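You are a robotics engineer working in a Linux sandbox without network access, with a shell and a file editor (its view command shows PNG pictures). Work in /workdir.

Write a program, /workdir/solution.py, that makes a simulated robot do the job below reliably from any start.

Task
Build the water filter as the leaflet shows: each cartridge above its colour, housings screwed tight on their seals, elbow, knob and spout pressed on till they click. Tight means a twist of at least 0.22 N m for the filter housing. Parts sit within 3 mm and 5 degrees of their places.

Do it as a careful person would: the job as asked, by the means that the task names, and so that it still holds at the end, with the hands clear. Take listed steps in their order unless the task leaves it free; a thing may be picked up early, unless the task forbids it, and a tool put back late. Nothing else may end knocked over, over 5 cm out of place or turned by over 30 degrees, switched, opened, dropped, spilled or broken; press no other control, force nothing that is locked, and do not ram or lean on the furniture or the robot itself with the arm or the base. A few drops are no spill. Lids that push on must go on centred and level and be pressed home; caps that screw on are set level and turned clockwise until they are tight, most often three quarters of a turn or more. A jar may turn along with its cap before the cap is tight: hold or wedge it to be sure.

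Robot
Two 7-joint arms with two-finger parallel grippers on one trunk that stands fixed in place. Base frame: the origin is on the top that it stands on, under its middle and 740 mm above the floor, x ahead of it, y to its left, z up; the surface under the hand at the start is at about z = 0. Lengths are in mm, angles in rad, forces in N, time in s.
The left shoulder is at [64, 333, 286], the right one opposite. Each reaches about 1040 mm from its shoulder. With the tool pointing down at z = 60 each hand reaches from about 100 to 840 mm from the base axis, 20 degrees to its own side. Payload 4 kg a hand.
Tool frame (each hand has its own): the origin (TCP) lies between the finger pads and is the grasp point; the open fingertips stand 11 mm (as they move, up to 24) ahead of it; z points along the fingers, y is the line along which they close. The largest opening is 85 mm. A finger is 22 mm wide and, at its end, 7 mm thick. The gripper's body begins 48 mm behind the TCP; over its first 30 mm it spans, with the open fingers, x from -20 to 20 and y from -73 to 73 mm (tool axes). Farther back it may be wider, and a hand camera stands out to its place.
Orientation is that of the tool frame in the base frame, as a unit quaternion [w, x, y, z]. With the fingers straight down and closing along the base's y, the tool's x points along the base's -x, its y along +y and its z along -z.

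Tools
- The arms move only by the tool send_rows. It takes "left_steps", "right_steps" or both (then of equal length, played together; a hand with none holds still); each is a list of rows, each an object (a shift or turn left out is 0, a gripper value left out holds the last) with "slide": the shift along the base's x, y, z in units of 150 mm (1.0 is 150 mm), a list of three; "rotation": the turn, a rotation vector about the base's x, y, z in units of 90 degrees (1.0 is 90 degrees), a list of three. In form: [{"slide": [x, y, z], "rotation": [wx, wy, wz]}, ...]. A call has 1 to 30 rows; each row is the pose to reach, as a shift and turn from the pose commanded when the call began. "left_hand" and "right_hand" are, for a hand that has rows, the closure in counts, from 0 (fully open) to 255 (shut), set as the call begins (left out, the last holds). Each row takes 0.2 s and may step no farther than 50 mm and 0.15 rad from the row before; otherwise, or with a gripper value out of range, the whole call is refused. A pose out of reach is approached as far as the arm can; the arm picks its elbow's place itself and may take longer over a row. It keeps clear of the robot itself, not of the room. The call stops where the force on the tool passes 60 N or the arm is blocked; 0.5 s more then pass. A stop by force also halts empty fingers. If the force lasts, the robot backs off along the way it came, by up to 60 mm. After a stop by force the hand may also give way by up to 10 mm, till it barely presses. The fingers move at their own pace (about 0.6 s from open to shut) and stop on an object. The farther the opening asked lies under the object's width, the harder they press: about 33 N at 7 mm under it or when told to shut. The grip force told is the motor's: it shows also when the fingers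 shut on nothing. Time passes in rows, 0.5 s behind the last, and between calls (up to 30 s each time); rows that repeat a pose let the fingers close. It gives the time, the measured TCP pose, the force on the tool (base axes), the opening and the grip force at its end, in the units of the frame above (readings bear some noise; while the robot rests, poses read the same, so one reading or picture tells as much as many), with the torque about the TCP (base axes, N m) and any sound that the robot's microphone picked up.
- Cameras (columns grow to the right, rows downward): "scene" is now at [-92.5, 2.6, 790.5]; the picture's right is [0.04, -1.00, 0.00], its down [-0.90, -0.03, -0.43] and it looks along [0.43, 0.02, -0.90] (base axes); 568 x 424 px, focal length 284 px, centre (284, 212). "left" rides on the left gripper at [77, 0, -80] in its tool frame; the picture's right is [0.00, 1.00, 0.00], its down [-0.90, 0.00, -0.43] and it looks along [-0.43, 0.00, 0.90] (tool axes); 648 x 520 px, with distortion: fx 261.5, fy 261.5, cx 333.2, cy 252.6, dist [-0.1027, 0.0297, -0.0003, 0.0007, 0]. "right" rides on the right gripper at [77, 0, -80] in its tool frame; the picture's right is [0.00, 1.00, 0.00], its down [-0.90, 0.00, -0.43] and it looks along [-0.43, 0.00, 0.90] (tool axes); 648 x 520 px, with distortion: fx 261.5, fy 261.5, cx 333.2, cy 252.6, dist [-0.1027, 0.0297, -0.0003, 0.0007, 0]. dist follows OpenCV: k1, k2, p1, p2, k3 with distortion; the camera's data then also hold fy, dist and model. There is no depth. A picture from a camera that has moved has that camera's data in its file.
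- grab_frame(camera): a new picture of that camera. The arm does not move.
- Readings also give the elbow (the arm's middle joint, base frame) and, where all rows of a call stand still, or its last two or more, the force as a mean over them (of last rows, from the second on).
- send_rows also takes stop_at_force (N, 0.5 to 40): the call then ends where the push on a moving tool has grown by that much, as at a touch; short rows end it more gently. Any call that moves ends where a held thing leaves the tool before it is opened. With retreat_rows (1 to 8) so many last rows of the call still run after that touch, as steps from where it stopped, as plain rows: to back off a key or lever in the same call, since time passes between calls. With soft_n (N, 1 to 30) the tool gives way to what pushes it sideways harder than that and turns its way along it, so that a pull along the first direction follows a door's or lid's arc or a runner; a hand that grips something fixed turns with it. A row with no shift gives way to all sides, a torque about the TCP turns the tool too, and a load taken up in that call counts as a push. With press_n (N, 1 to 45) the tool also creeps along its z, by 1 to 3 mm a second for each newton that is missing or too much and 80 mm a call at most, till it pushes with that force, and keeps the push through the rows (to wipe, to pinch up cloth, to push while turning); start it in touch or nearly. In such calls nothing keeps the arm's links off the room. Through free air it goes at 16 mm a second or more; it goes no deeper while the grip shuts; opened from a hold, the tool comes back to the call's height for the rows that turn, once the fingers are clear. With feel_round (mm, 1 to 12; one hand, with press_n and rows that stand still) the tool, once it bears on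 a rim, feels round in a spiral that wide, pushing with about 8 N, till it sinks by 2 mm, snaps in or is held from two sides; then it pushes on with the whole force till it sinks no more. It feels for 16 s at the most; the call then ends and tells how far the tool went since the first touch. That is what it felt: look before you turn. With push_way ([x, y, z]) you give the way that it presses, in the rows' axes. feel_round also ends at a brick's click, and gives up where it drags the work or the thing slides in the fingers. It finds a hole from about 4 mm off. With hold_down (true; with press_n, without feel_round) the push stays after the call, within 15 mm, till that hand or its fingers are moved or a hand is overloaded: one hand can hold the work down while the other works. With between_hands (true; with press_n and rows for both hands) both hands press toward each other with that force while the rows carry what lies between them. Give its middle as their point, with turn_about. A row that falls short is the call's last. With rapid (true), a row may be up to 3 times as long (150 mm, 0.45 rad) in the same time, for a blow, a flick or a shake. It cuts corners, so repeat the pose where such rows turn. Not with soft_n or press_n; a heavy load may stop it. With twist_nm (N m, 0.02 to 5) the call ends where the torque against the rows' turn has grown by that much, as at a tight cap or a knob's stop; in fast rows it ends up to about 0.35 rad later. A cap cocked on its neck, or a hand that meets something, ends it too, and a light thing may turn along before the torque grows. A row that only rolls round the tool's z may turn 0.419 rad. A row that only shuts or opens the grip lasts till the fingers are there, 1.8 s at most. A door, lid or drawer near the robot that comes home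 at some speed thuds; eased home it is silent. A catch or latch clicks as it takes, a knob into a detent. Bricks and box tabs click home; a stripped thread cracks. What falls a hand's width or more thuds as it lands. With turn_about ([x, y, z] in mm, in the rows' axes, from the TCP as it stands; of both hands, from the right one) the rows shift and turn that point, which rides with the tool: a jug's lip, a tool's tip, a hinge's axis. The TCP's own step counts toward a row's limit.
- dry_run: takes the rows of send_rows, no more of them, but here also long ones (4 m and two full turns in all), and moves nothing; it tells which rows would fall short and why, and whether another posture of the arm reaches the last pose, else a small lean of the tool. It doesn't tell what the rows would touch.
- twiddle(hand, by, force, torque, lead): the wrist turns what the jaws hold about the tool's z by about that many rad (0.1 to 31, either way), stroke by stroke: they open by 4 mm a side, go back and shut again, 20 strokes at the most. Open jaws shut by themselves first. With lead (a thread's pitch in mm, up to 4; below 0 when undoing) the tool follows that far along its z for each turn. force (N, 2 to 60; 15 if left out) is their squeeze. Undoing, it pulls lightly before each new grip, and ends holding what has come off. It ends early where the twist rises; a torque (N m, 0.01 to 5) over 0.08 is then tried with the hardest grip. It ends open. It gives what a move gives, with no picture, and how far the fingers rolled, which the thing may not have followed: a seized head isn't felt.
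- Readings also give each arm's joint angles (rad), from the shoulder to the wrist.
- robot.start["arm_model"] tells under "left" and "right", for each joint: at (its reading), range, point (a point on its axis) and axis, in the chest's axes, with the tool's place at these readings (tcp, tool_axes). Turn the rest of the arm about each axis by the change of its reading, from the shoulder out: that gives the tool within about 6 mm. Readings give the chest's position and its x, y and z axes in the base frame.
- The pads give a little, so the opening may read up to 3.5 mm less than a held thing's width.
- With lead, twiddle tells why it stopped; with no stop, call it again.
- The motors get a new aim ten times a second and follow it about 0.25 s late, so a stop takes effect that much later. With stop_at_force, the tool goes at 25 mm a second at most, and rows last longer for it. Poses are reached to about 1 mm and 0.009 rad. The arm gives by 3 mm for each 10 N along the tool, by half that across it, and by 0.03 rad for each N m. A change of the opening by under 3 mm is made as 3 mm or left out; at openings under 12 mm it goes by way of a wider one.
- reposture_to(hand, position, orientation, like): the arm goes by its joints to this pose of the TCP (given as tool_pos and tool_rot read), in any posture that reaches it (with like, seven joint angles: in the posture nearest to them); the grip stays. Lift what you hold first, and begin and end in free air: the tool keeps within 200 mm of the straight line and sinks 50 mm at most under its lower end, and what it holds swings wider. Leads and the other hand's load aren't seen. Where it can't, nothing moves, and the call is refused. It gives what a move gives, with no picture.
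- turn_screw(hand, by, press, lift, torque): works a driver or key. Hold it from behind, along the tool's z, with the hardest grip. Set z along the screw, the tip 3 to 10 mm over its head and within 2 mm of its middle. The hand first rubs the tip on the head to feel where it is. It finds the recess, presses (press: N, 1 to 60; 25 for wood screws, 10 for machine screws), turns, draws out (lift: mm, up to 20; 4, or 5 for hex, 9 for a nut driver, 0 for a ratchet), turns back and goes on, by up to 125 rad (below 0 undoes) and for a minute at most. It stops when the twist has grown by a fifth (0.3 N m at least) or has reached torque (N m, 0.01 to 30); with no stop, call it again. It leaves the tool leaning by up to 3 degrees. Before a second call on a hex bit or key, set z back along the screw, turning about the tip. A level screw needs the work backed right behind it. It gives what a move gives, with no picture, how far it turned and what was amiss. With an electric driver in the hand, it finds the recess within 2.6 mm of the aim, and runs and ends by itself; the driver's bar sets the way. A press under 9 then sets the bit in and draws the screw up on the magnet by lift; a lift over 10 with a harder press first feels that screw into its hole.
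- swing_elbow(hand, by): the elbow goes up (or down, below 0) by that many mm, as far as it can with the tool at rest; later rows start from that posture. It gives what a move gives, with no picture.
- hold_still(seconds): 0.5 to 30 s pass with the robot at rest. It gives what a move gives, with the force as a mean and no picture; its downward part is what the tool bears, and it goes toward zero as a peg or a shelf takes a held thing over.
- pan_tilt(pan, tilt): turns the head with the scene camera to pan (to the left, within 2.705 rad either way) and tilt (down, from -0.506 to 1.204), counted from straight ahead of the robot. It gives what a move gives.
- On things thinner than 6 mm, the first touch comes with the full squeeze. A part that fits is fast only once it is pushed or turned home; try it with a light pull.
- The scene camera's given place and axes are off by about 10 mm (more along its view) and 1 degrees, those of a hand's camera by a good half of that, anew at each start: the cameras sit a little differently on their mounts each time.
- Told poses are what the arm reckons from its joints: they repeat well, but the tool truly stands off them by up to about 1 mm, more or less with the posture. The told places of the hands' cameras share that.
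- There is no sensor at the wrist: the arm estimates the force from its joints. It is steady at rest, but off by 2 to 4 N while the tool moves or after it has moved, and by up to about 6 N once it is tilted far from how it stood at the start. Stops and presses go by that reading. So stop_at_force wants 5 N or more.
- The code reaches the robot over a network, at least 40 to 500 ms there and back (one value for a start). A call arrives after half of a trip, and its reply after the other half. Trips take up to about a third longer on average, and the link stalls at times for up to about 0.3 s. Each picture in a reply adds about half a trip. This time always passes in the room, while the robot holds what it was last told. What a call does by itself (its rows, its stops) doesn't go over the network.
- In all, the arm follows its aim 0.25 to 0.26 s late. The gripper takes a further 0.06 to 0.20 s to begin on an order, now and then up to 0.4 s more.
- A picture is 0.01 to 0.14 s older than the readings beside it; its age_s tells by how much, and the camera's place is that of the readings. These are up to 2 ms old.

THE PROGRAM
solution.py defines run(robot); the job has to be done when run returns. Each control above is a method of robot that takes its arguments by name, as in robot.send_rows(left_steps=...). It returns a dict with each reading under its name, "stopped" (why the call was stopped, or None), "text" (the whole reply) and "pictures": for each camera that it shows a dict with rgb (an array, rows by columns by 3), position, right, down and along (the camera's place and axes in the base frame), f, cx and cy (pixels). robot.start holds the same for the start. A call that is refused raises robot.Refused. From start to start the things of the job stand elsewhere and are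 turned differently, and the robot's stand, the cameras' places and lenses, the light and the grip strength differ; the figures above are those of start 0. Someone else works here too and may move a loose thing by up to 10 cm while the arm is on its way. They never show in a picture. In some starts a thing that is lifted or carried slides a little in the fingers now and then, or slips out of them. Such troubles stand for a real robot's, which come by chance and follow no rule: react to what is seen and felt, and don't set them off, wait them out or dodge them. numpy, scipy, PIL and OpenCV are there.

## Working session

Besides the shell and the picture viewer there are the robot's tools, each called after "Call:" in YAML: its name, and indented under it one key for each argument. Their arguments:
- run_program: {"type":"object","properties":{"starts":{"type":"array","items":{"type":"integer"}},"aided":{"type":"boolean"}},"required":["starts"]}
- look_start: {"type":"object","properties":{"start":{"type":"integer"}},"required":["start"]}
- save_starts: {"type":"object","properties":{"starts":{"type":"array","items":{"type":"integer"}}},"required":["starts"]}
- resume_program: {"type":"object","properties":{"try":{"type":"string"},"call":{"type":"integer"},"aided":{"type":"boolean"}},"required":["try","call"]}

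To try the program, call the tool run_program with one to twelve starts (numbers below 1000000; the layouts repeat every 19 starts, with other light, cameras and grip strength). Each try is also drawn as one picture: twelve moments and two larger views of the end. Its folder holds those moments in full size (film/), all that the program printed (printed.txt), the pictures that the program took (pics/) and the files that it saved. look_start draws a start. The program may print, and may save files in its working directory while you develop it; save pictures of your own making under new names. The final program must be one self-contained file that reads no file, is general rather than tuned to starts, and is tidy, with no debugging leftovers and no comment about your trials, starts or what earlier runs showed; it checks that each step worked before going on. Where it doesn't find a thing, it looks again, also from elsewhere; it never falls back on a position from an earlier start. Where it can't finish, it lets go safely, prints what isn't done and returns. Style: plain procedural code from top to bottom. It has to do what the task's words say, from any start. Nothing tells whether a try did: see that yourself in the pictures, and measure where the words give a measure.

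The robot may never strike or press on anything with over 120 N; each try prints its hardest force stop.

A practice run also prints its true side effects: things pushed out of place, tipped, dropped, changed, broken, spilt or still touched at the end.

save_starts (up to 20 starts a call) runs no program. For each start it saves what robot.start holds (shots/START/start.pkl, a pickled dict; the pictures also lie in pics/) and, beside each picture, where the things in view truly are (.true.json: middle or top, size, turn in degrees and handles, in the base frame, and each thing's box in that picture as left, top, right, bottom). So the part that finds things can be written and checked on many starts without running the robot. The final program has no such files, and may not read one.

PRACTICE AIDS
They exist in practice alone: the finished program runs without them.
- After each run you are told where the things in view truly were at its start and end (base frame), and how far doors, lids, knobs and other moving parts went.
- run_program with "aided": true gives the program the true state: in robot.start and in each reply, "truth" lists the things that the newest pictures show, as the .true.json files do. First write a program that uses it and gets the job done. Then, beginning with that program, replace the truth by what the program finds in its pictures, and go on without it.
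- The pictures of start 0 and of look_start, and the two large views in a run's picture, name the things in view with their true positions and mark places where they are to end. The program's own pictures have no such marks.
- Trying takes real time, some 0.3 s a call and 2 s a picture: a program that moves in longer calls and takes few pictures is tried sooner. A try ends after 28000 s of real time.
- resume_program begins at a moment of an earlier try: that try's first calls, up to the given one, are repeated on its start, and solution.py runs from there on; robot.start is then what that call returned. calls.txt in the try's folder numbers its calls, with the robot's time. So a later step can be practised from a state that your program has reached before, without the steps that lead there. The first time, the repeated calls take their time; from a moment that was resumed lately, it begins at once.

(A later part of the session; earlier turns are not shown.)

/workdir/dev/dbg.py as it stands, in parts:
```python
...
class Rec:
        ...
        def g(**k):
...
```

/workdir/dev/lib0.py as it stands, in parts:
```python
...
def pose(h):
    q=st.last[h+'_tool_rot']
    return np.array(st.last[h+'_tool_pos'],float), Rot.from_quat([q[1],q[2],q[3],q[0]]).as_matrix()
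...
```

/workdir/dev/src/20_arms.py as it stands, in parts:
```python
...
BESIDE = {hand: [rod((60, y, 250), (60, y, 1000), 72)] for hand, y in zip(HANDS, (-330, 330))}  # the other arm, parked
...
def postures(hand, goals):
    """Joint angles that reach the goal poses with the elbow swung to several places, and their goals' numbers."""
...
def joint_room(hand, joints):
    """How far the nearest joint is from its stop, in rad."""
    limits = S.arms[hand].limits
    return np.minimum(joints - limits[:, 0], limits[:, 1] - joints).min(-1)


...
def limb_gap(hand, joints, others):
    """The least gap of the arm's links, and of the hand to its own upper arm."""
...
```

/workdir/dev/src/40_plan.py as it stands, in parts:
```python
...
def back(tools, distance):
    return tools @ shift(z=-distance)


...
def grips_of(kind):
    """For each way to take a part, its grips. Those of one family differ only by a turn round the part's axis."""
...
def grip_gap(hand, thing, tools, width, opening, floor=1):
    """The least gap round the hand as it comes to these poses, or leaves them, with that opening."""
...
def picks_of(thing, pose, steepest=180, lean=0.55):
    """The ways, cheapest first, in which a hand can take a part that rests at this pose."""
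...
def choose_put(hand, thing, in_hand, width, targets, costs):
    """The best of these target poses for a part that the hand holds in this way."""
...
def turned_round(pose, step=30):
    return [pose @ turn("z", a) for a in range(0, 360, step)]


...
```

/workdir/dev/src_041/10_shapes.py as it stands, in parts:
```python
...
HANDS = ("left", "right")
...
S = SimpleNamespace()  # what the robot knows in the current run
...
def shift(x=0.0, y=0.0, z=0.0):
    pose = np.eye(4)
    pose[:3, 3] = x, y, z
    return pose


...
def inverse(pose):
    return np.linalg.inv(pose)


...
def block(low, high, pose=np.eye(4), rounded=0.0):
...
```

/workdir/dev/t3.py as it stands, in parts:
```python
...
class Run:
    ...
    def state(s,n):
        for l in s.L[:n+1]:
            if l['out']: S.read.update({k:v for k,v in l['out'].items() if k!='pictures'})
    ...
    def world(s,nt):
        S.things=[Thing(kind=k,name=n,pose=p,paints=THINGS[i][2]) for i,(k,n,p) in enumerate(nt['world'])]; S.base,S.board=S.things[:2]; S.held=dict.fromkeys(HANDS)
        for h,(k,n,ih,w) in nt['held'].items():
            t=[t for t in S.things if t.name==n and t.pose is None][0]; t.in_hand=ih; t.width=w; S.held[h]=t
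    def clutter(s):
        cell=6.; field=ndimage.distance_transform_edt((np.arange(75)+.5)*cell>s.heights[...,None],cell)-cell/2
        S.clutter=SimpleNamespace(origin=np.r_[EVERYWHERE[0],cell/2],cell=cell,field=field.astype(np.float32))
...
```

```bash
cd /workdir
cat dev/a3.py; cat > dev/c2.py <<'E'
exec(open('/workdir/dev/t3.py').read())
r=Run('042_start3'); nt=r.notes[-1]; r.world(nt); r.state(len(r.L)-30); r.clutter(); S.furniture=[block((S.base_place[0]+380,-900,0),(1200,900,1200))]
seal=[t for t in S.things if t.name=='seal' and t.pose[2,3]<20][0]; print(seal.pose[:3,3],S.wall)
P=picks_of(seal,seal.pose); print([(p.hand,p.grip.family,round(p.cost,1)) for p in P])
G=grips_of('seal')[0]; tools=seal.pose@np.array([g.tool for g in G])
for h in HANDS:
    print(h,grip_gap(h,seal,tools,5,18).round(0))
    rows,index=postures(h,back(tools,50)); print(len(rows),np.sort(joint_room(h,rows))[-5:],limb_gap(h,rows,BESIDE[h]).max() if len(rows) else 0, rows[:,3].min() if len(rows) else 0)
goals=turned_round(S.base.pose@shift(0,-85,52))
for p in P: print(choose_put(p.hand,seal,inverse(p.hold),5,goals,np.zeros(12)))
E
python dev/c2.py
```

```text
# offline job on a surveyed world
exec(open('t3.py').read())
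def wload(k):
    f=f'worlds/{k}.pkl'
    if not os.path.exists(f):
        d=sorted(g for g in glob.glob('/workdir/runs/027_start*') if int(g.split('start')[1])%19==k)[0]
        n=pickle.load(open(d+'/notes.pkl','rb')); L=pickle.load(open(d+'/log.pkl','rb')); rd={}
        for l in L:
            if l['out']: rd.update({a:b for a,b in l['out'].items() if a!='pictures'})
        pickle.dump(dict(world=[x for x in n['notes'] if x['text']=='found'][-1]['world'],heights=n['heights'],wall=n['wall'],base_place=n['base_place'],read=rd,start=L[0]['out']),open(f,'wb'))
    w=pickle.load(open(f,'rb')); r=R(); r.start=w['start']; begin(r); S.read=dict(w['read']); S.wall=w['wall']; S.base_place=w['base_place']
    for t,(a,b,p) in zip(S.things,w['world']): t.pose=p
    r.heights=w['heights']; Run.clutter(r); S.heights=w['heights']; x=S.base_place[0]; S.furniture=[block((x+380,-900,0),(1200,900,1200))]
def offline(k,verbose=False):
    wload(k); out=[]; T=0
    for name,pl in steps_of_job(['white','black','orange']):
        parts=[p for p in S.things if p.name==name and p.seat is None]
        goals=lambda: turned_round(S.base.pose@pl) if parts[0].kind in ROUND else [S.base.pose@pl]
        s=name[:5]+':'; t0=time.process_time()
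        for _ in range(6):
            try: part,m=next_move(parts,goals)
            except Setback as e: s+='FAIL'; part=parts[0]; break
            put=choose_put(m.pick.hand,part,inverse(m.pick.hold),m.pick.grip.width,m.targets,m.costs)
            s+=f'{m.pick.hand[0]}{m.pick.grip.tilt}({m.cost:.0f})'; S.read[m.pick.hand+'_joint angles']=put.joints
            if m.last: break
            part.pose=put.target; parts=[part] if part in parts else parts; s+='<'+part.name[:5]+'>' if part not in parts else ''
        part.pose=S.base.pose@pl@shift(z={'seal':-16.7,'housing':-6}.get(part.kind,0)); part.seat=pl; dt=time.process_time()-t0
        out.append(s+(f'[{dt:.0f}s]' if dt>8 else ''))
    print(k,' '.join(out),flush=True)
if __name__=='__main__':
    for k in sys.argv[1:]: offline(int(k))
[263.42 391.02  16.  ] 806.0
[]
left [2. 2. 2. 2. 2. 2. 2. 2. 2. 2. 2. 2. 2. 2. 2. 2. 2. 2. 2. 2. 2. 2. 2. 2.]
528 [0.08 0.08 0.08 0.09 0.09] 40.0 2.445577500046029
right [2. 2. 2. 2. 2. 2. 2. 2. 2. 2. 2. 2. 2. 2. 2. 2. 2. 2. 2. 2. 2. 2. 2. 2.]
0 [] 0 0
```

```bash
cd /workdir; grep -n -B12 -A14 "not where" runs/042_start5/dbg.txt | grep -v guess | cut -c1-200; grep -B1 SLID runs/042_start*/dbg.txt | cut -c10-200
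```

```text
229- 645 p645 1406.8 held 0 prior elbow 0.89 at 370.1,-198.1,16.2 tilt 90.0 yaw -90.0 | err -0.9,-0.1,-0.8 true tilt 90 yaw 89.0
230- 651 p651 1415.0 confirm elbow 0.96 at 370.4,-200.3,8.9 tilt 89.9 yaw -90.1 | err -0.6,-0.3,0.9 true tilt 90 yaw -91.0
231- 651 p651 1415.0 move elbow left (2, 45, 0, 270) open 58.5 last False cost 13.1
232- 659 p659 1434.5 confirm elbow 0.94 at 370.0,-200.4,9.0 tilt 89.8 yaw -90.6 | err -1.0,-0.4,1.0 true tilt 90 yaw -91.0
233- 661 p661 1437.5 confirm elbow 0.93 at 370.2,-200.2,9.0 tilt 89.7 yaw -90.7 | err -0.8,-0.2,1.0 true tilt 90 yaw -91.0
234- 663 p661 1442.6   send_rows left {'left_hand': 255} p [350.0, -200.4, 26.2] F [-2.6, -2.6, 2.9] w 34.8   
235- 664 p664 1442.6 confirm elbow 0.97 at 370.4,-200.4,8.8 tilt 89.9 yaw -90.3 | err -0.6,-0.4,-0.2 true tilt 90 yaw -90.0
236- 664 p664 1442.6 looks elbow 0.98 at 370.3,-200.4,9.1 tilt 91.1 yaw -90.2 | err -0.7,-0.4,0.1 true tilt 90 yaw -90.0
237- 666 p666 1446.0 held 0 prior elbow 0.99 at 370.0,-199.8,59.3 tilt 89.9 yaw -90.3 | err -1.0,0.2,-0.7 true tilt 90 yaw -90.0
238- 680 p680 1471.2 held 0 prior elbow 0.92 at 239.2,215.7,67.5 tilt 0.1 yaw -178.5 | err -0.8,-0.3,0.5 true tilt 1 yaw -89.0
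239- 680 p680 1471.2 confirm seal board 0.43 at 252.8,66.3,12.0 tilt 0.0 yaw 1.8 | err 1.8,0.3,0.0 true tilt 0 yaw -89.0
240- 702 p702 1510.0 relocate seal board 0.85 at 251.4,66.9,12.0 tilt 0.0 yaw 1.5 | err 0.4,0.9,0.0 true tilt 0 yaw -89.0
241: 702 p702 1510.0 SETBACK the seal board is not where it was
242- 703 p703 1510.0 held 0 prior elbow 0.97 at 524.8,375.7,954.0 tilt 128.8 yaw -63.1 | err -0.2,-0.3,-1.0 true tilt 129 yaw -128.0
243- 719 p719 1551.9 held 0 prior elbow 0.96 at 249.5,-181.6,44.1 tilt 90.2 yaw 90.1 | err 0.5,0.4,0.1 true tilt 90 yaw 83.0
244- 722 p722 1555.5 held 0 prior elbow 0.91 at 249.3,-181.5,15.5 tilt 90.0 yaw 90.0 | err 0.3,0.5,-0.5 true tilt 90 yaw 92.0
245- 728 p728 1563.7 confirm elbow 0.92 at 250.2,-180.6,8.9 tilt 89.9 yaw 89.7 | err 0.2,0.4,0.9 true tilt 90 yaw 90.0
246- 728 p728 1563.7 move elbow right (2, 45, 0, 270) open 58.5 last False cost 13.0
247- 761 p761 1640.4 confirm elbow 0.97 at 250.4,-180.9,9.0 tilt 89.8 yaw 89.5 | err 0.4,0.1,1.0 true tilt 90 yaw 90.0
248- 763 p763 1643.2 confirm elbow 0.98 at 250.1,-180.6,9.2 tilt 90.2 yaw 89.2 | err 0.1,0.4,1.2 true tilt 90 yaw 90.0
249- 765 p763 1648.1   send_rows right {'right_hand': 255} p [270.8, -180.6, 26.8] F [-1.5, 1.0, 0.2] w 35.2   
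250- 766 p766 1648.1 confirm elbow 0.89 at 250.7,-180.8,9.9 tilt 90.7 yaw 90.1 | err 0.7,0.2,-0.1 true tilt 90 yaw -101.0
251- 766 p766 1648.1 looks elbow 0.88 at 250.7,-180.7,11.0 tilt 92.0 yaw 90.1 | err 0.7,0.3,1.0 true tilt 90 yaw -101.0
252- 768 p768 1651.4 held 0 prior elbow 0.89 at 250.5,-180.6,60.1 tilt 90.5 yaw 90.1 | err 0.5,0.4,1.1 true tilt 90 yaw -102.0
253- 789 p789 1688.7 held 0 prior elbow 0.89 at 261.5,-76.5,67.0 tilt 0.1 yaw 46.5 | err 0.5,0.5,1.0 true tilt 1 yaw 138.0
254- 789 p789 1688.7 confirm seal board 0.68 at 251.0,66.9,12.0 tilt 0.0 yaw 1.3 | err -0.0,0.9,0.0 true tilt 0 yaw -89.0
255- 792 p792 1692.2 held 0 prior elbow 0.87 at 260.7,-78.0,53.8 tilt 0.4 yaw 46.0 | err -0.3,-0.0,0.8 true tilt 0 yaw 137.0
start4/dbg.txt- 301 p301  453.2 held 10 prior black cartridge 0.61 at 364.3,59.4,97.7 tilt 0.6 yaw -29.5 | err 0.3,0.4,-0.3 true tilt 1 yaw -71.0
start4/dbg.txt: 301 p301  453.2 SLID black cartridge 0.79 at 365.0,60.7,94.6 tilt 7.4 yaw -29.5 | err 1.0,1.7,-3.4 true tilt 1 yaw -71.0

start4/dbg.txt- 456 p456  739.9 held 1 prior housing 0.67 at 369.9,-190.5,151.1 tilt 0.2 yaw 60.2 | err 0.9,0.5,1.1 true tilt 0 yaw 150.0
start4/dbg.txt: 456 p456  739.9 SLID housing 0.86 at 369.5,-190.5,151.1 tilt 2.5 yaw 60.3 | err 0.5,0.5,1.1 true tilt 0 yaw 150.0

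start5/dbg.txt- 323 p323  609.6 held 27 prior black cartridge 0.47 at 364.4,60.4,97.8 tilt 0.3 yaw 59.8 | err -0.6,0.4,-0.2 true tilt 0 yaw 90.0
start5/dbg.txt: 323 p323  609.6 SLID black cartridge 0.69 at 364.4,61.5,96.0 tilt 3.1 yaw 59.8 | err -0.6,1.5,-2.0 true tilt 0 yaw 90.0

start5/dbg.txt- 886 p886 1889.6 held 1 prior spout 0.53 at 254.5,-167.7,43.8 tilt 94.3 yaw 89.9 | err -0.5,-0.7,0.8 true tilt 92 yaw 50.0
start5/dbg.txt: 886 p886 1889.6 SLID spout 0.77 at 254.5,-166.4,46.4 tilt 89.4 yaw 91.2 | err -0.5,0.6,3.4 true tilt 92 yaw 50.0

start7/dbg.txt- 400 p400  645.6 held 27 prior housing 0.49 at 129.9,-130.3,150.7 tilt 0.0 yaw -59.7 | err 0.9,1.7,0.7 true tilt 2 yaw 30.0
start7/dbg.txt: 400 p400  645.6 SLID housing 0.68 at 126.5,-131.8,150.9 tilt 4.9 yaw -60.0 | err -2.5,0.2,0.9 true tilt 2 yaw 30.0

start7/dbg.txt- 479 p479  846.4 held 1 prior housing 0.41 at 130.2,-129.0,151.0 tilt 0.0 yaw -29.8 | err 0.2,3.0,1.0 true tilt 2 yaw 60.0
start7/dbg.txt: 479 p479  846.4 SLID housing 0.79 at 129.6,-130.4,151.1 tilt 0.3 yaw -29.8 | err -0.4,1.6,1.1 true tilt 2 yaw 60.0

start7/dbg.txt- 514 p514  899.4 held 7 prior housing 0.44 at 363.2,61.1,195.1 tilt 0.2 yaw 30.1 | err -0.8,2.1,5.1 true tilt 0 yaw 114.0
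start7/dbg.txt: 514 p514  899.4 SLID housing 0.78 at 363.3,62.0,188.7 tilt 0.9 yaw 30.1 | err -0.7,3.0,-1.3 true tilt 0 yaw 114.0

start7/dbg.txt- 561 p561 1043.2 held 1 prior housing 0.42 at 265.9,290.8,53.5 tilt 0.3 yaw 180.0 | err -1.1,0.8,-0.5 true tilt 1 yaw -85.0
start7/dbg.txt: 561 p561 1043.2 SLID housing 0.83 at 265.5,289.9,53.5 tilt 0.1 yaw 180.0 | err -1.5,-0.1,-0.5 true tilt 1 yaw -85.0

start7/dbg.txt- 684 p684 1318.8 held 20 prior elbow 0.52 at 237.1,-138.8,66.1 tilt 0.4 yaw 84.7 | err 0.1,1.2,2.1 true tilt 19 yaw 155.0
start7/dbg.txt: 684 p684 1318.8 SLID elbow 0.77 at 234.9,-138.4,64.6 tilt 14.8 yaw 84.6 | err -2.1,1.6,0.6 true tilt 19 yaw 155.0

start7/dbg.txt- 768 p768 1446.4 held 1 prior spout 0.60 at 366.2,-85.5,137.5 tilt 0.1 yaw 180.0 | err 0.2,-0.5,0.5 true tilt 2 yaw -92.0
start7/dbg.txt: 768 p768 1446.4 SLID spout 0.84 at 367.4,-81.3,137.1 tilt 4.7 yaw 178.3 | err 1.4,3.7,0.1 true tilt 2 yaw -92.0
```

```bash
cd /workdir/dev; cat mk.sh ed.py; wc -l src/*; cat src/10_shapes.py src/20_arms.py
```

```text
#!/bin/bash
# mk.sh -> dev build with notes;  mk.sh final -> clean build;  mk.sh X -> dev build + dev/X.py
cd /workdir
if [ "$1" = final ]; then cat dev/src/*.py | grep -v '  #dev$' > solution.py; else cat dev/src/*.py dev/dbg.py > solution.py; [ -n "$1" ] && cat dev/$1.py >> solution.py; fi
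python -c "import ast;ast.parse(open('solution.py').read())"
def sub(f,a,b):
    f='/workdir/dev/src/'+f; s=open(f).read(); assert s.count(a)==1,(f,a,s.count(a)); open(f,'w').write(s.replace(a,b))
def between(f,a,b,new):
    f='/workdir/dev/src/'+f; s=open(f).read(); assert s.count(a)==1,(f,a,s.count(a)); i=s.index(a); j=s.index(b,i+1) if b else len(s); open(f,'w').write(s[:i]+new+s[j:])
  167 src/10_shapes.py
  400 src/20_arms.py
   98 src/30_pictures.py
  200 src/32_fit.py
  185 src/34_find.py
  206 src/36_survey.py
  214 src/40_plan.py
  408 src/50_job.py
 1878 total
"""Builds the water filter: seals, cartridges, housings, knob, elbow and spout, in the leaflet's order.

Lengths are in mm. A pose is a 4 x 4 matrix. A part's own frame has its origin at the end that goes
down and z up along its axis; x points along the elbow's branch and the spout's hook.
"""
from functools import cache
from itertools import product
from types import SimpleNamespace

import cv2
import numpy as np
from scipy import ndimage
from scipy.spatial.transform import Rotation

HANDS = ("left", "right")
UP = np.array([0.0, 0.0, 1.0])
S = SimpleNamespace()  # what the robot knows in the current run


class Setback(Exception):
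    """A step that did not work and may be tried again."""


# ---------------------------------------------------------------- poses

def shift(x=0.0, y=0.0, z=0.0):
    pose = np.eye(4)
    pose[:3, 3] = x, y, z
    return pose


def turn(axis, degrees):
    pose = np.eye(4)
    pose[:3, :3] = Rotation.from_euler(axis, degrees, degrees=True).as_matrix()
    return pose


def twist(six):
    """The pose for a shift and a rotation vector, the latter in hundredths of a radian."""
    pose = shift(*six[:3])
    pose[:3, :3] = cv2.Rodrigues(np.asarray(six[3:6], float) / 100)[0]
    return pose


def inverse(pose):
    return np.linalg.inv(pose)


def place(pose, points):
    return points @ np.swapaxes(pose[..., :3, :3], -1, -2) + pose[..., None, :3, 3]


def unit(vector):
    return vector / (np.linalg.norm(vector, axis=-1, keepdims=True) + 1e-12)


def frame_along(origin, axis):
    """A frame with z along the axis and x level."""
    z = unit(np.asarray(axis, float))
    x = unit(np.cross(UP, z)) if abs(z[2]) < 0.999 else unit(np.array([1.0, 0, 0]) - z[0] * z)
    pose = shift(*origin)
    pose[:3, :3] = np.c_[x, np.cross(z, x), z]
    return pose


def heading(vector):
    return np.degrees(np.arctan2(vector[1], vector[0]))


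def angle_between(a, b):
    return np.degrees(np.arccos(np.clip(unit(a) @ unit(b), -1, 1)))


# ---------------------------------------------------------------- shapes

def turned(profile, pose=np.eye(4), sides=40):
    """A convex piece turned from (radius, height) pairs: its hull points and a cylinder round it."""
    a = np.arange(sides) * 2 * np.pi / sides
    points = np.vstack([np.c_[r * np.cos(a), r * np.sin(a), np.full(sides, z)] for r, z in profile])
    radius, (low, high) = max(r for r, _ in profile), (profile[0][1], profile[-1][1])
    return SimpleNamespace(points=place(pose, points), pose=pose @ shift(z=(low + high) / 2),
                           half=np.array([radius, (high - low) / 2]), link=False)


def rod(a, b, radius, sides=20):
    a, b = np.array(a, float), np.array(b, float)
    return turned([(radius, 0), (radius, np.linalg.norm(b - a))], frame_along(a, b - a), sides)


def rim(x, y, z, radius):
    return turned([(radius, 0)], shift(x, y, z))


def block(low, high, pose=np.eye(4), rounded=0.0):
    corners = np.stack(np.meshgrid(*zip(low, high)), -1).reshape(-1, 3).astype(float)
    middle = corners.mean(0)
    if rounded:
        ball = unit(np.stack(np.meshgrid(*[(0, 1, 2.4)] * 3), -1).reshape(-1, 3)[1:])
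        corners = np.vstack([corner + np.sign(corner - middle) * (ball - 1) * rounded for corner in corners])
    return SimpleNamespace(points=place(pose, corners), pose=pose @ shift(*middle), half=np.subtract(high, low) / 2, link=False)


def chain(points, radius):
    """Rods from point to point, whose ends show no edges."""
    links = [rod(a, b, radius, 16) for a, b in zip(points, points[1:])]
    for link in links:
        link.link = True
    return links


HOOK = [(25.8 - 25.8 * np.cos(a), 0, 98.3 + 25.8 * np.sin(a)) for a in np.linspace(0, np.pi, 9)]
LOOP = [(25 * np.cos(a), 25 * np.sin(a), 2.7) for a in np.linspace(0, 2 * np.pi, 21)]
SHAPES = {
    "seal": chain(LOOP, 2.8),
    "cartridge": [turned([(16.5, 0), (16.5, 6)]), turned([(16, 6), (16, 74)]), turned([(16.5, 74), (16.5, 80)])],
    "housing": [turned([(27.2, 0), (27.2, 17.5)]), turned([(24.7, 17.5), (24.7, 80.5), (22.5, 87.8), (18.5, 91.5)])],
    "knob": [turned([(13.1, 0), (13.1, 21.8), (11.5, 23)])],
    "elbow": [turned([(4, 0), (4.7, 1), (4.7, 13.4)], sides=20), turned([(8.6, 13.4), (8.6, 39.5), (6.9, 41.3)]),
              rod((0, 0, 31.8), (25.7, 0, 31.8), 6.5)],
    "spout": [turned([(3.6, 0), (4.2, 1), (4.2, 13)], sides=20), turned([(11, 13), (11, 41.5)]),
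              *chain([(0, 0, 41.5), *HOOK, (51.6, 0, 87)], 3.5)],
}

# The base's frame lies on the table under its middle: x to the back, y towards the inlet.
DECK, NECK_TOP = 34.0, 50.0
NECKS = (85.0, 0.0, -85.0)
INLET, STEM, OUTLET = (0.0, 143.0), (-24.0, -143.0), (24.0, -145.0)
SHAPES["base"] = [block((-44.3, -164.3, 3), (44.3, 164.3, DECK), rounded=2.2),
                  *[rod((0, y, DECK), (0, y, NECK_TOP), 21.4, 40) for y in NECKS],
                  *[rod((*spot, DECK), (*spot, NECK_TOP), 11.7, 40) for spot in (INLET, OUTLET)],
                  rod((*STEM, 37), (*STEM, NECK_TOP), 3.4)]

# The seal board has two rails under each seal, and at each end a socket that a stem can stand in.
STANDS, STAND_TOP, RAIL_TOP, STEM_LENGTH = (150.0, -150.0), 24.0, 16.0, 13.0
SHAPES["board"] = [block((-33.3, -169.4, 0), (33.3, 169.4, 8.5)),
                   *[rod((0, y, 8.5), (0, y, STAND_TOP), 12.8, 40) for y in STANDS],
                   *[block((x - 2.4, y - 30, 8.5), (x + 2.4, y + 30, RAIL_TOP)) for x in (-10.2, 10.2) for y in NECKS]]

# The rims of holes, which show in pictures besides the outlines.
RIMS = {
    "base": [rim(*INLET, NECK_TOP, 5.6), rim(*OUTLET, NECK_TOP, 6.5), *[rim(0, y, NECK_TOP, 17.9) for y in NECKS]],
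    "board": [rim(0, y, STAND_TOP, 5.4) for y in STANDS],
    "cartridge": [rim(0, 0, z, 5) for z in (1.5, 78.5)],
}


def depth_field(piece, pose, points):
    """The signed distance of the points from a piece of a thing that has this pose."""
    own = pose @ piece.pose
    local = (points - own[:3, 3]) @ own[:3, :3]
    if len(piece.half) == 2:
        local = np.stack([np.hypot(local[..., 0], local[..., 1]), local[..., 2]], -1)
    out = np.abs(local) - piece.half
    return np.linalg.norm(np.maximum(out, 0), axis=-1) + np.minimum(out.max(-1), 0)


def balls_of(kind):
    """Spheres (x, y, z, radius) that roughly fill a part."""
    balls = []
    for piece in SHAPES[kind]:
        radius, half = piece.half
        reach = max(half - 0.6 * radius, 0)
        for z in np.linspace(-reach, reach, int(2 * reach / radius) + 2):
            balls.append([*place(piece.pose, np.array([[0, 0, z]]))[0], radius])
    return np.array(balls)


# ---------------------------------------------------------------- the arms

OPEN = 85.0
TRUNK = [rod((0, 0, 0), (0, 0, 90), 50), block((-100, -27, 86), (73, 27, 110)),
         rod((0, 0, 100), (-110, 0, 760), 32), rod((-110, 0, 700), (-110, 0, 900), 100),
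         *[rod((60, y, 0), (60, y, 330), 54) for y in (330, -330)]]
BESIDE = {hand: [rod((60, y, 250), (60, y, 1000), 72)] for hand, y in zip(HANDS, (-330, 330))}  # the other arm, parked


def tip_reach(width):
    """How far the fingertips stand ahead of the tool's origin at an opening."""
    return np.sqrt(57.15 ** 2 - (width / 2 - 4.9) ** 2) - 32


def finger_balls(width):
    """Spheres in the tool's frame that fill both fingers with their links."""
    y, z = width / 2, tip_reach(width)
    one = [(x, y + t, z, 0) for x in (-11, 11) for t in (0, 7)]
    one += [(x, y + 3.5, z - d, 3.5) for x in (-7.5, 0, 7.5) for d in (3.5, 12, 22, 33)]
    one += [(0, y + 8, z - d, 7) for d in (12, 22, 32)]
    one += [(x, y + t, z - d, 9) for x in (-7, 7) for t, d in ((9, 44), (24, 50))]
    one += [(x, (y + 24) * (1 - k) + 60 * k, (z - 50) * (1 - k) - 82 * k, 10) for x in (-6, 6) for k in (0.5, 1)]
    one += [(x, (y + 9) / 2 + 6, (z - 44) / 2 - 38, 9) for x in (-11, 11)]
    one = np.array(one)
    return np.vstack([one, one * [1, -1, 1, 1]])


HAND_BALLS = np.array([(0, y, -64, 17) for y in (-16, 0, 16)] + [(0, y, -86, 21) for y in (-25, 25)]
                      + [(0, 0, z, 41) for z in (-120, -155, -190, -225, -260)]
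                      + [(-43, y, z, 17) for y in (-7, 7) for z in (-93, -106)]
                      + [(80, 0, -97, 26), (50, 0, -112, 12)] + [(60, y, -153, 21) for y in (-28, 0, 28)], float)


def hand_balls(width):
    return np.vstack([finger_balls(width), HAND_BALLS])


def learn_arm(model, chest):
    axes = unit(np.array(model["axis"], float))
    cross = np.array([np.cross(np.eye(3), axis) for axis in axes])
    tool = shift(*(np.array(model["tcp"]) + chest))
    tool[:3, :3] = Rotation.from_matrix(np.array(model["tool_axes"]).T).as_matrix()
    return SimpleNamespace(at=np.array(model["at"]), axes=axes, cross=cross, tool=tool,
                           points=np.array(model["point"]) + chest, limits=np.array(model["range"]))


def forward(hand, joints):
    """Tool poses, joint places and joint axes for rows of joint angles."""
    arm = S.arms[hand]
    change = np.atleast_2d(joints) - arm.at
    pose = np.tile(np.eye(4), (len(change), 1, 1))
    points, axes = [], []
    for i, (k, point) in enumerate(zip(arm.cross, arm.points)):
        points.append(pose[:, :3, :3] @ point + pose[:, :3, 3])
        axes.append(pose[:, :3, :3] @ arm.axes[i])
        a = change[:, i, None, None]
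        step = np.eye(3) + np.sin(a) * k + (1 - np.cos(a)) * (k @ k)
        pose[:, :3, :3] = pose[:, :3, :3] @ step
        pose[:, :3, 3] = points[-1] - pose[:, :3, :3] @ point
    return pose @ arm.tool, np.stack(points, 1), np.stack(axes, 1)


def converge(hand, joints, goals, rounds):
    """Moves rows of joint angles the least way to the goal poses; also gives what is left, in mm."""
    for k in range(rounds + 1):
        tool, points, axes = forward(hand, joints)
        spin = 0.5 * np.cross(tool[:, :3, :3], goals[..., :3, :3], axis=-2).sum(-1)
        error = np.c_[(goals[..., :3, 3] - tool[:, :3, 3]) / 1000, spin]
        if k == rounds:
            return joints, np.linalg.norm(error, axis=1) * 1000
        jac = np.concatenate([np.cross(axes, tool[:, None, :3, 3] - points) / 1000, axes], 2)
        gain = np.linalg.solve(np.swapaxes(jac, 1, 2) @ jac + 1e-5 * np.eye(6), error[..., None])
        joints = joints + np.clip((jac @ gain)[..., 0], -0.3, 0.3)


def zyz_angles(rot):
    """Both sets of z-y-z angles of rotation matrices."""
    first = np.stack([np.arctan2(rot[..., 1, 2], rot[..., 0, 2]), np.arccos(np.clip(rot[..., 2, 2], -1, 1)),
                      np.arctan2(rot[..., 2, 1], -rot[..., 2, 0])], -1)
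    second = np.stack([first[..., 0] + np.pi, -first[..., 1], first[..., 2] + np.pi], -1)
    return first, second


def postures(hand, goals):
    """Joint angles that reach the goal poses with the elbow swung to several places, and their goals' numbers."""
    tool, points, axes = (v[0] for v in forward(hand, np.zeros(7)))
    shoulder = np.r_[points[0, :2], points[1, 2]]
    upper, fore, reach = np.diff([points[1, 2], points[3, 2], points[5, 2], tool[2, 3]])
    swings = np.radians([0, -20, 20, -40, 40, -62, 62, -85, 85])
    index, swing = np.repeat(np.arange(len(goals)), len(swings)), np.tile(swings, len(goals))[:, None]
    span = goals[index, :3, 3] - reach * goals[index, :3, 2] - shoulder
    far = np.linalg.norm(span, axis=1, keepdims=True)
    keep = (far[:, 0] > 235) & (far[:, 0] < upper + fore - 8)
    index, swing, far, along = index[keep], swing[keep], far[keep], unit(span[keep])
    side = unit(np.cross(UP, along))
    out = np.cross(along, side) * np.cos(swing) + side * np.sin(swing)
    cos = (upper ** 2 + far ** 2 - fore ** 2) / (2 * upper * far)
    z3, y3 = cos * along + np.sqrt(1 - cos ** 2) * out, np.cross(out, along)
    z4 = unit(far * along - upper * z3)
    bend = np.arccos((z3 * z4).sum(1, keepdims=True))
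    wrist = np.stack([np.cross(y3, z4), y3, z4], 1) @ goals[index, :3, :3] @ tool[:3, :3].T
    rows = np.vstack([np.c_[a, bend, b] for a in zyz_angles(np.stack([np.cross(y3, z3), y3, z3], 2))
                      for b in zyz_angles(wrist)])
    rows = (rows * np.sign(axes.sum(1)) + np.pi) % (2 * np.pi) - np.pi
    index = np.tile(index, 4)
    keep = joint_room(hand, rows) > -0.05
    if not keep.any():
        return rows[keep], index[keep]
    rows, left = converge(hand, rows[keep], goals[index[keep]], 4)
    return rows[left < 1], index[keep][left < 1]


def joint_room(hand, joints):
    """How far the nearest joint is from its stop, in rad."""
    limits = S.arms[hand].limits
    return np.minimum(joints - limits[:, 0], limits[:, 1] - joints).min(-1)


def arm_balls(points, axes):
    """Centres and radii of spheres that fill the upper arm and the forearm."""
    k = np.array([0.3, 0.5, 0.7, 0.88])[:, None]
    shoulder, elbow, wrist = points[:, 1, None], points[:, 3, None], points[:, 5, None]
    sides = np.array([-1.0, 1.0])[:, None]
    centres = [shoulder + k * (elbow - shoulder), elbow + 28 * sides * axes[:, 3, None],
               elbow + k * (wrist - elbow), wrist + 20 * sides * axes[:, 5, None]]
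    return np.concatenate(centres, 1), np.array([54] * 4 + [52] * 2 + [50, 46, 44, 44] + [42] * 2, float)


def other_hand(hand):
    return HANDS[1 - HANDS.index(hand)]


def tool_pose(hand):
    w, x, y, z = S.read[hand + "_tool_rot"]
    pose = shift(*S.read[hand + "_tool_pos"])
    pose[:3, :3] = Rotation.from_quat([x, y, z, w]).as_matrix()
    return pose


def joints_of(hand):
    return np.array(S.read[hand + "_joint angles"])


def width_of(hand):
    return S.read[hand + "_grip_width"]


# ---------------------------------------------------------------- keeping clear

FAR = 40.0  # gaps wider than this are all the same
CEILING = 1150.0  # a lamp hangs over the table


def gap_to_pieces(pieces, pose, centres, radii, gap):
    """Lowers the spheres' gaps to their distances from the pieces."""
    corners = place(pose, np.vstack([piece.points for piece in pieces]))
    reach = (radii + FAR)[:, None]
    near = np.flatnonzero(((centres > corners.min(0) - reach) & (centres < corners.max(0) + reach)).all(1))
    if len(near):
        for piece in pieces:
            gap[near] = np.minimum(gap[near], depth_field(piece, pose, centres[near]) - radii[near])


def room_gap(centres, radii, skip=None, table=True):
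    """The least gap, for each row of spheres, to the table, the room and all things but the skipped one."""
    shape = centres.shape[:-1]
    centres, radii = centres.reshape(-1, 3), np.broadcast_to(radii, shape).ravel()
    gap = np.minimum(FAR, np.minimum(S.wall - centres[:, 1], CEILING - centres[:, 2]) - radii)
    if table:
        gap = np.minimum(gap, centres[:, 2] - radii)
    if S.furniture:
        gap_to_pieces(S.furniture, np.eye(4), centres, radii, gap)
    if S.clutter is not None:
        cells = ((centres - S.clutter.origin) / S.clutter.cell).T
        near = np.flatnonzero(((cells >= 0) & (cells <= np.array(S.clutter.field.shape)[:, None] - 1)).all(0))
        gap[near] = np.minimum(gap[near], ndimage.map_coordinates(S.clutter.field, cells[:, near], order=1) - radii[near])
    for thing in S.things:
        if thing is not skip and thing.pose is not None:
            gap_to_pieces(SHAPES[thing.kind], thing.pose, centres, radii, gap)
    return gap.reshape(shape).min(-1)


def trunk_gap(centres, radii, limbs=()):
    """The least gap, for each row of spheres, to the trunk, the arms' feet and these limbs."""
    shape = centres.shape[:-1]
    centres, radii = centres.reshape(-1, 3), np.broadcast_to(radii, shape).ravel()
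    gap = np.full(len(radii), FAR)
    for piece in (*TRUNK, *limbs):
        gap_to_pieces([piece], np.eye(4), centres, radii, gap)
    return gap.reshape(shape).min(-1)


def limbs_of(hand):
    """Rods that cover an arm as it stands now."""
    tool, points, _ = (v[0] for v in forward(hand, joints_of(hand)))
    ends = [*points[[1, 3, 5]], tool[:3, 3]]
    return ([rod(a, b, radius, 6) for a, b, radius in zip(ends, ends[1:], (70, 70, 100))]
            + [rod(point - 70 * UP, point + 70 * UP, 70, 6) for point in ends[:3]])


def limb_gap(hand, joints, others):
    """The least gap of the arm's links, and of the hand to its own upper arm."""
    tool, points, axes = forward(hand, joints)
    centres, radii = arm_balls(points, axes)
    grip = place(tool, HAND_BALLS[:, :3])
    own = np.linalg.norm(grip[:, :, None] - centres[:, None, :4], axis=-1) - HAND_BALLS[:, 3, None] - radii[:4]
    return np.minimum.reduce([room_gap(centres, radii), trunk_gap(centres[:, 1:], radii[1:], others), own.min((1, 2))])


def hand_gap(tools, balls, others):
    centres = place(tools, balls[:, :3])
    return np.minimum(room_gap(centres, balls[:, 3]), trunk_gap(centres, balls[:, 3], others))


def carried_balls(hand):
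    """Spheres in the tool's frame for the hand as it is now, with what it holds."""
    balls, held = hand_balls(width_of(hand)), S.held[hand]
    if held:
        own = balls_of(held.kind)
        balls = np.vstack([balls, np.c_[place(held.in_hand, own[:, :3]), own[:, 3]]])
    return balls


def rank_ways(hand, ways, costs):
    """Of several ways, each a list of tool poses to pass in straight lines, those that the arm can take, the best first.

    Each comes as its total cost, its number and the joint angles at its first pose.
    """
    if not len(ways):
        return []
    ways = np.array(ways)
    rows, index = postures(hand, ways[:, 0])
    now, room, gap, bent = rows, joint_room(hand, rows), np.full(len(rows), FAR), np.abs(rows[:, 5])
    for leg in range(ways.shape[1]):
        for k in (1 / 3, 2 / 3, 1) if leg and len(rows) else ():
            now, left = converge(hand, now, ways[index, leg - 1] * (1 - k) + ways[index, leg] * k, 2)
            room = np.minimum(room, np.where(left < 2, joint_room(hand, now), -1))
            bent = np.minimum(bent, np.abs(now[:, 5]))
        keep = room > 0.1
        if keep.any():
            gap[keep] = np.minimum(gap[keep], limb_gap(hand, now[keep], BESIDE[hand]))
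        rows, now, index, room, gap, bent = (v[keep & (gap > 8)] for v in (rows, now, index, room, gap, bent))
    score = (np.array(costs, float)[index] + 6 * np.maximum(0.45 - room, 0) + 0.08 * np.maximum(30 - gap, 0)
             + 5 * np.maximum(0.4 - bent, 0) + 1.5 * np.maximum(0.7 - now[:, 3], 0)
             + 0.25 * np.linalg.norm(rows - joints_of(hand), axis=1) + 0.5 * np.abs(rows[:, 1]))
    order = np.argsort(score)
    return [(score[k], index[k], rows[k]) for k in order[np.sort(np.unique(index[order], return_index=True)[1])]]


# ---------------------------------------------------------------- moving

def call(name, **arguments):
    reply = getattr(S.robot, name)(**arguments)
    S.read.update({key: value for key, value in reply.items() if key != "pictures"})
    note_call(name, arguments, reply)  #dev
    for hand, thing in S.held.items():
        if thing and width_of(hand) < thing.width - 4:
            S.held[hand], thing.last_seen = None, tool_pose(hand)[:2, 3]
            raise Setback(f"the {thing.name} slipped out of the fingers")
    return reply


def send(hand, rows, width=None, **options):
    """Sends rows of (shift in mm, rotation vector in rad), with an opening in mm."""
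    options[hand + "_steps"] = [{"slide": [float(v) / 150 for v in slide], "rotation": [float(v) * 2 / np.pi for v in spin]}
                                for slide, spin in rows]
    if width is not None:
        options[hand + "_hand"] = int(np.clip(round((OPEN + 0.2 - width) * 3), 0, 255))
    return call("send_rows", **options)


def stand_still(count):
    return [(np.zeros(3), np.zeros(3))] * count


def glide(hand, goal, step=20.0, **options):
    """Moves the tool in a straight line."""
    now = tool_pose(hand)
    slide, spin = goal[:3, 3] - now[:3, 3], Rotation.from_matrix(goal[:3, :3] @ now[:3, :3].T).as_rotvec()
    count = int(np.clip(np.ceil(max(np.linalg.norm(slide) / step, np.linalg.norm(spin) / 0.1)), 1, 30))
    return send(hand, [(slide * k / count, spin * k / count) for k in range(1, count + 1)], **options)


def set_width(hand, width):
    return send(hand, stand_still(1), width)


def leg_gap(hand, start, end, balls, others):
    """The gaps along a straight way in joint space."""
    count = int(np.abs(end - start).max() / 0.04) + 2
    rows = np.linspace(start, end, count)
    return np.minimum(limb_gap(hand, rows, others), hand_gap(forward(hand, rows)[0], balls, others))


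def find_route(hand, start, end):
    """Joint angles to pass between two postures, so that nothing is touched."""
    balls, others = carried_balls(hand), limbs_of(other_hand(hand))
    ends = [leg_gap(hand, q, q, balls, others)[0] for q in (start, end)]

    def free(a, b):
        gaps = leg_gap(hand, a, b, balls, others)
        rows = np.linspace(a, b, len(gaps))
        need = [gap - 2 + 20 * np.abs(rows - q).max(1) for gap, q in zip(ends, (start, end))]
        return (gaps >= np.minimum.reduce([*need, np.full(len(gaps), 20.0)])).all()

    if free(start, end):
        return [end]
    trees = [[[start]], [[end]]]
    for tree, q in zip(trees, (start, end)):
        pose = forward(hand, q)[0]
        for rise in ((0, 0, 70), (0, -30, 140), (-40, -60, 220)):
            via = converge(hand, q[None], shift(*rise) @ pose, 6)[0][0]
            if joint_room(hand, via) > 0.05 and free(tree[-1][-1], via):
                tree.append(tree[-1] + [via])
    pairs = sorted(((a, b) for a in trees[0] for b in trees[1]), key=lambda pair: len(pair[0]) + len(pair[1]))
    for a, b in pairs[1:]:
        if free(a[-1], b[-1]):
            return a[1:] + b[::-1]
    limits = S.arms[hand].limits
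    for attempt in range(400):
        mix = S.dice.random()
        via = start * mix + end * (1 - mix) + S.dice.normal(0, 0.25 + attempt / 400, 7)
        via = np.clip(via, limits[:, 0] + 0.1, limits[:, 1] - 0.1)
        if leg_gap(hand, via, via, balls, others)[0] < 25:
            continue
        links = []
        for tree in trees:
            nearest = sorted(tree, key=lambda path: np.linalg.norm(path[-1] - via) + 0.3 * len(path))[:2]
            links.append(next((path for path in nearest if free(path[-1], via)), None))
            if links[-1]:
                tree.append(links[-1] + [via])
        if all(links):
            return links[0][1:] + [via] + links[1][::-1]
    raise Setback(f"no clear way for the {hand} arm")


def hop(hand, joints, pose):
    x, y, z, w = Rotation.from_matrix(pose[:3, :3]).as_quat()
    for _ in range(3):
        try:
            reply = call("reposture_to", hand=hand, position=[float(v) for v in pose[:3, 3]],
                         orientation=[float(v) for v in (w, x, y, z)], like=[float(v) for v in joints])
        except S.robot.Refused:
            continue
        if reply["stopped"]:
            raise Setback(reply["stopped"])
        return
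    raise Setback(f"the {hand} arm does not take the posture asked")


def swing_to(hand, joints, pose=None):
    """Goes straight through joint space, in hops so short that the arm has no cause to stray from that line."""
    now = joints_of(hand)
    rows = np.linspace(now, joints, int(np.linalg.norm(joints - now) / 0.36) + 2)[1:]
    poses = forward(hand, rows)[0]
    if pose is not None:
        poses[-1] = pose
    for row, goal in zip(rows, poses):
        hop(hand, row, goal)


def follow_route(hand, joints, pose=None):
    route = find_route(hand, joints_of(hand), joints)
    for via in route[:-1]:
        swing_to(hand, via)
    swing_to(hand, joints, pose)


def park(hand):
    """Raises an arm upright, out of the other arm's way and out of the head's view."""
    now, limits = joints_of(hand), S.arms[hand].limits
    if forward(hand, now)[1][0, 5, 2] > 930:
        return
    steps = np.linspace(-2.4, 2.4, 9)
    rows = np.array([[now[0] + a, 0.04 * np.sign(now[1]), now[2] + b, 0.6, now[4] + c, bend, now[6]]
                     for a in steps for b in steps[2:-2] for c in steps[2:-2] for bend in (-1.3, 1.3)])
    rows = np.clip(rows, limits[:, 0] + 0.2, limits[:, 1] - 0.2)
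    others, tools = limbs_of(other_hand(hand)), forward(hand, rows)[0]
    gap = np.minimum(limb_gap(hand, rows, others), hand_gap(tools, carried_balls(hand), others))
    inward = np.maximum(200 - tools[:, 1, 3] * (1 if hand == "left" else -1), 0)
    cost = np.linalg.norm(rows - now, axis=1) + 0.3 * (FAR - gap) + 0.01 * inward + 0.02 * np.maximum(900 - tools[:, 2, 3], 0)
    follow_route(hand, rows[np.argmin(cost)])


def travel(hand, joints, pose):
    park(other_hand(hand))
    follow_route(hand, joints, pose)


def go_to_one_of(hand, poses, costs, margin=15):
    """Takes the tool to the best of some poses that is clear, and tells whether there was one."""
    poses = np.array(poses)
    gaps = hand_gap(poses, carried_balls(hand), BESIDE[hand])
    poses, costs = poses[gaps > margin], (costs + 0.03 * (FAR - gaps))[gaps > margin]
    for _, index, joints in rank_ways(hand, poses[:, None], costs):
        travel(hand, joints, poses[index])
        return True
    return False
```

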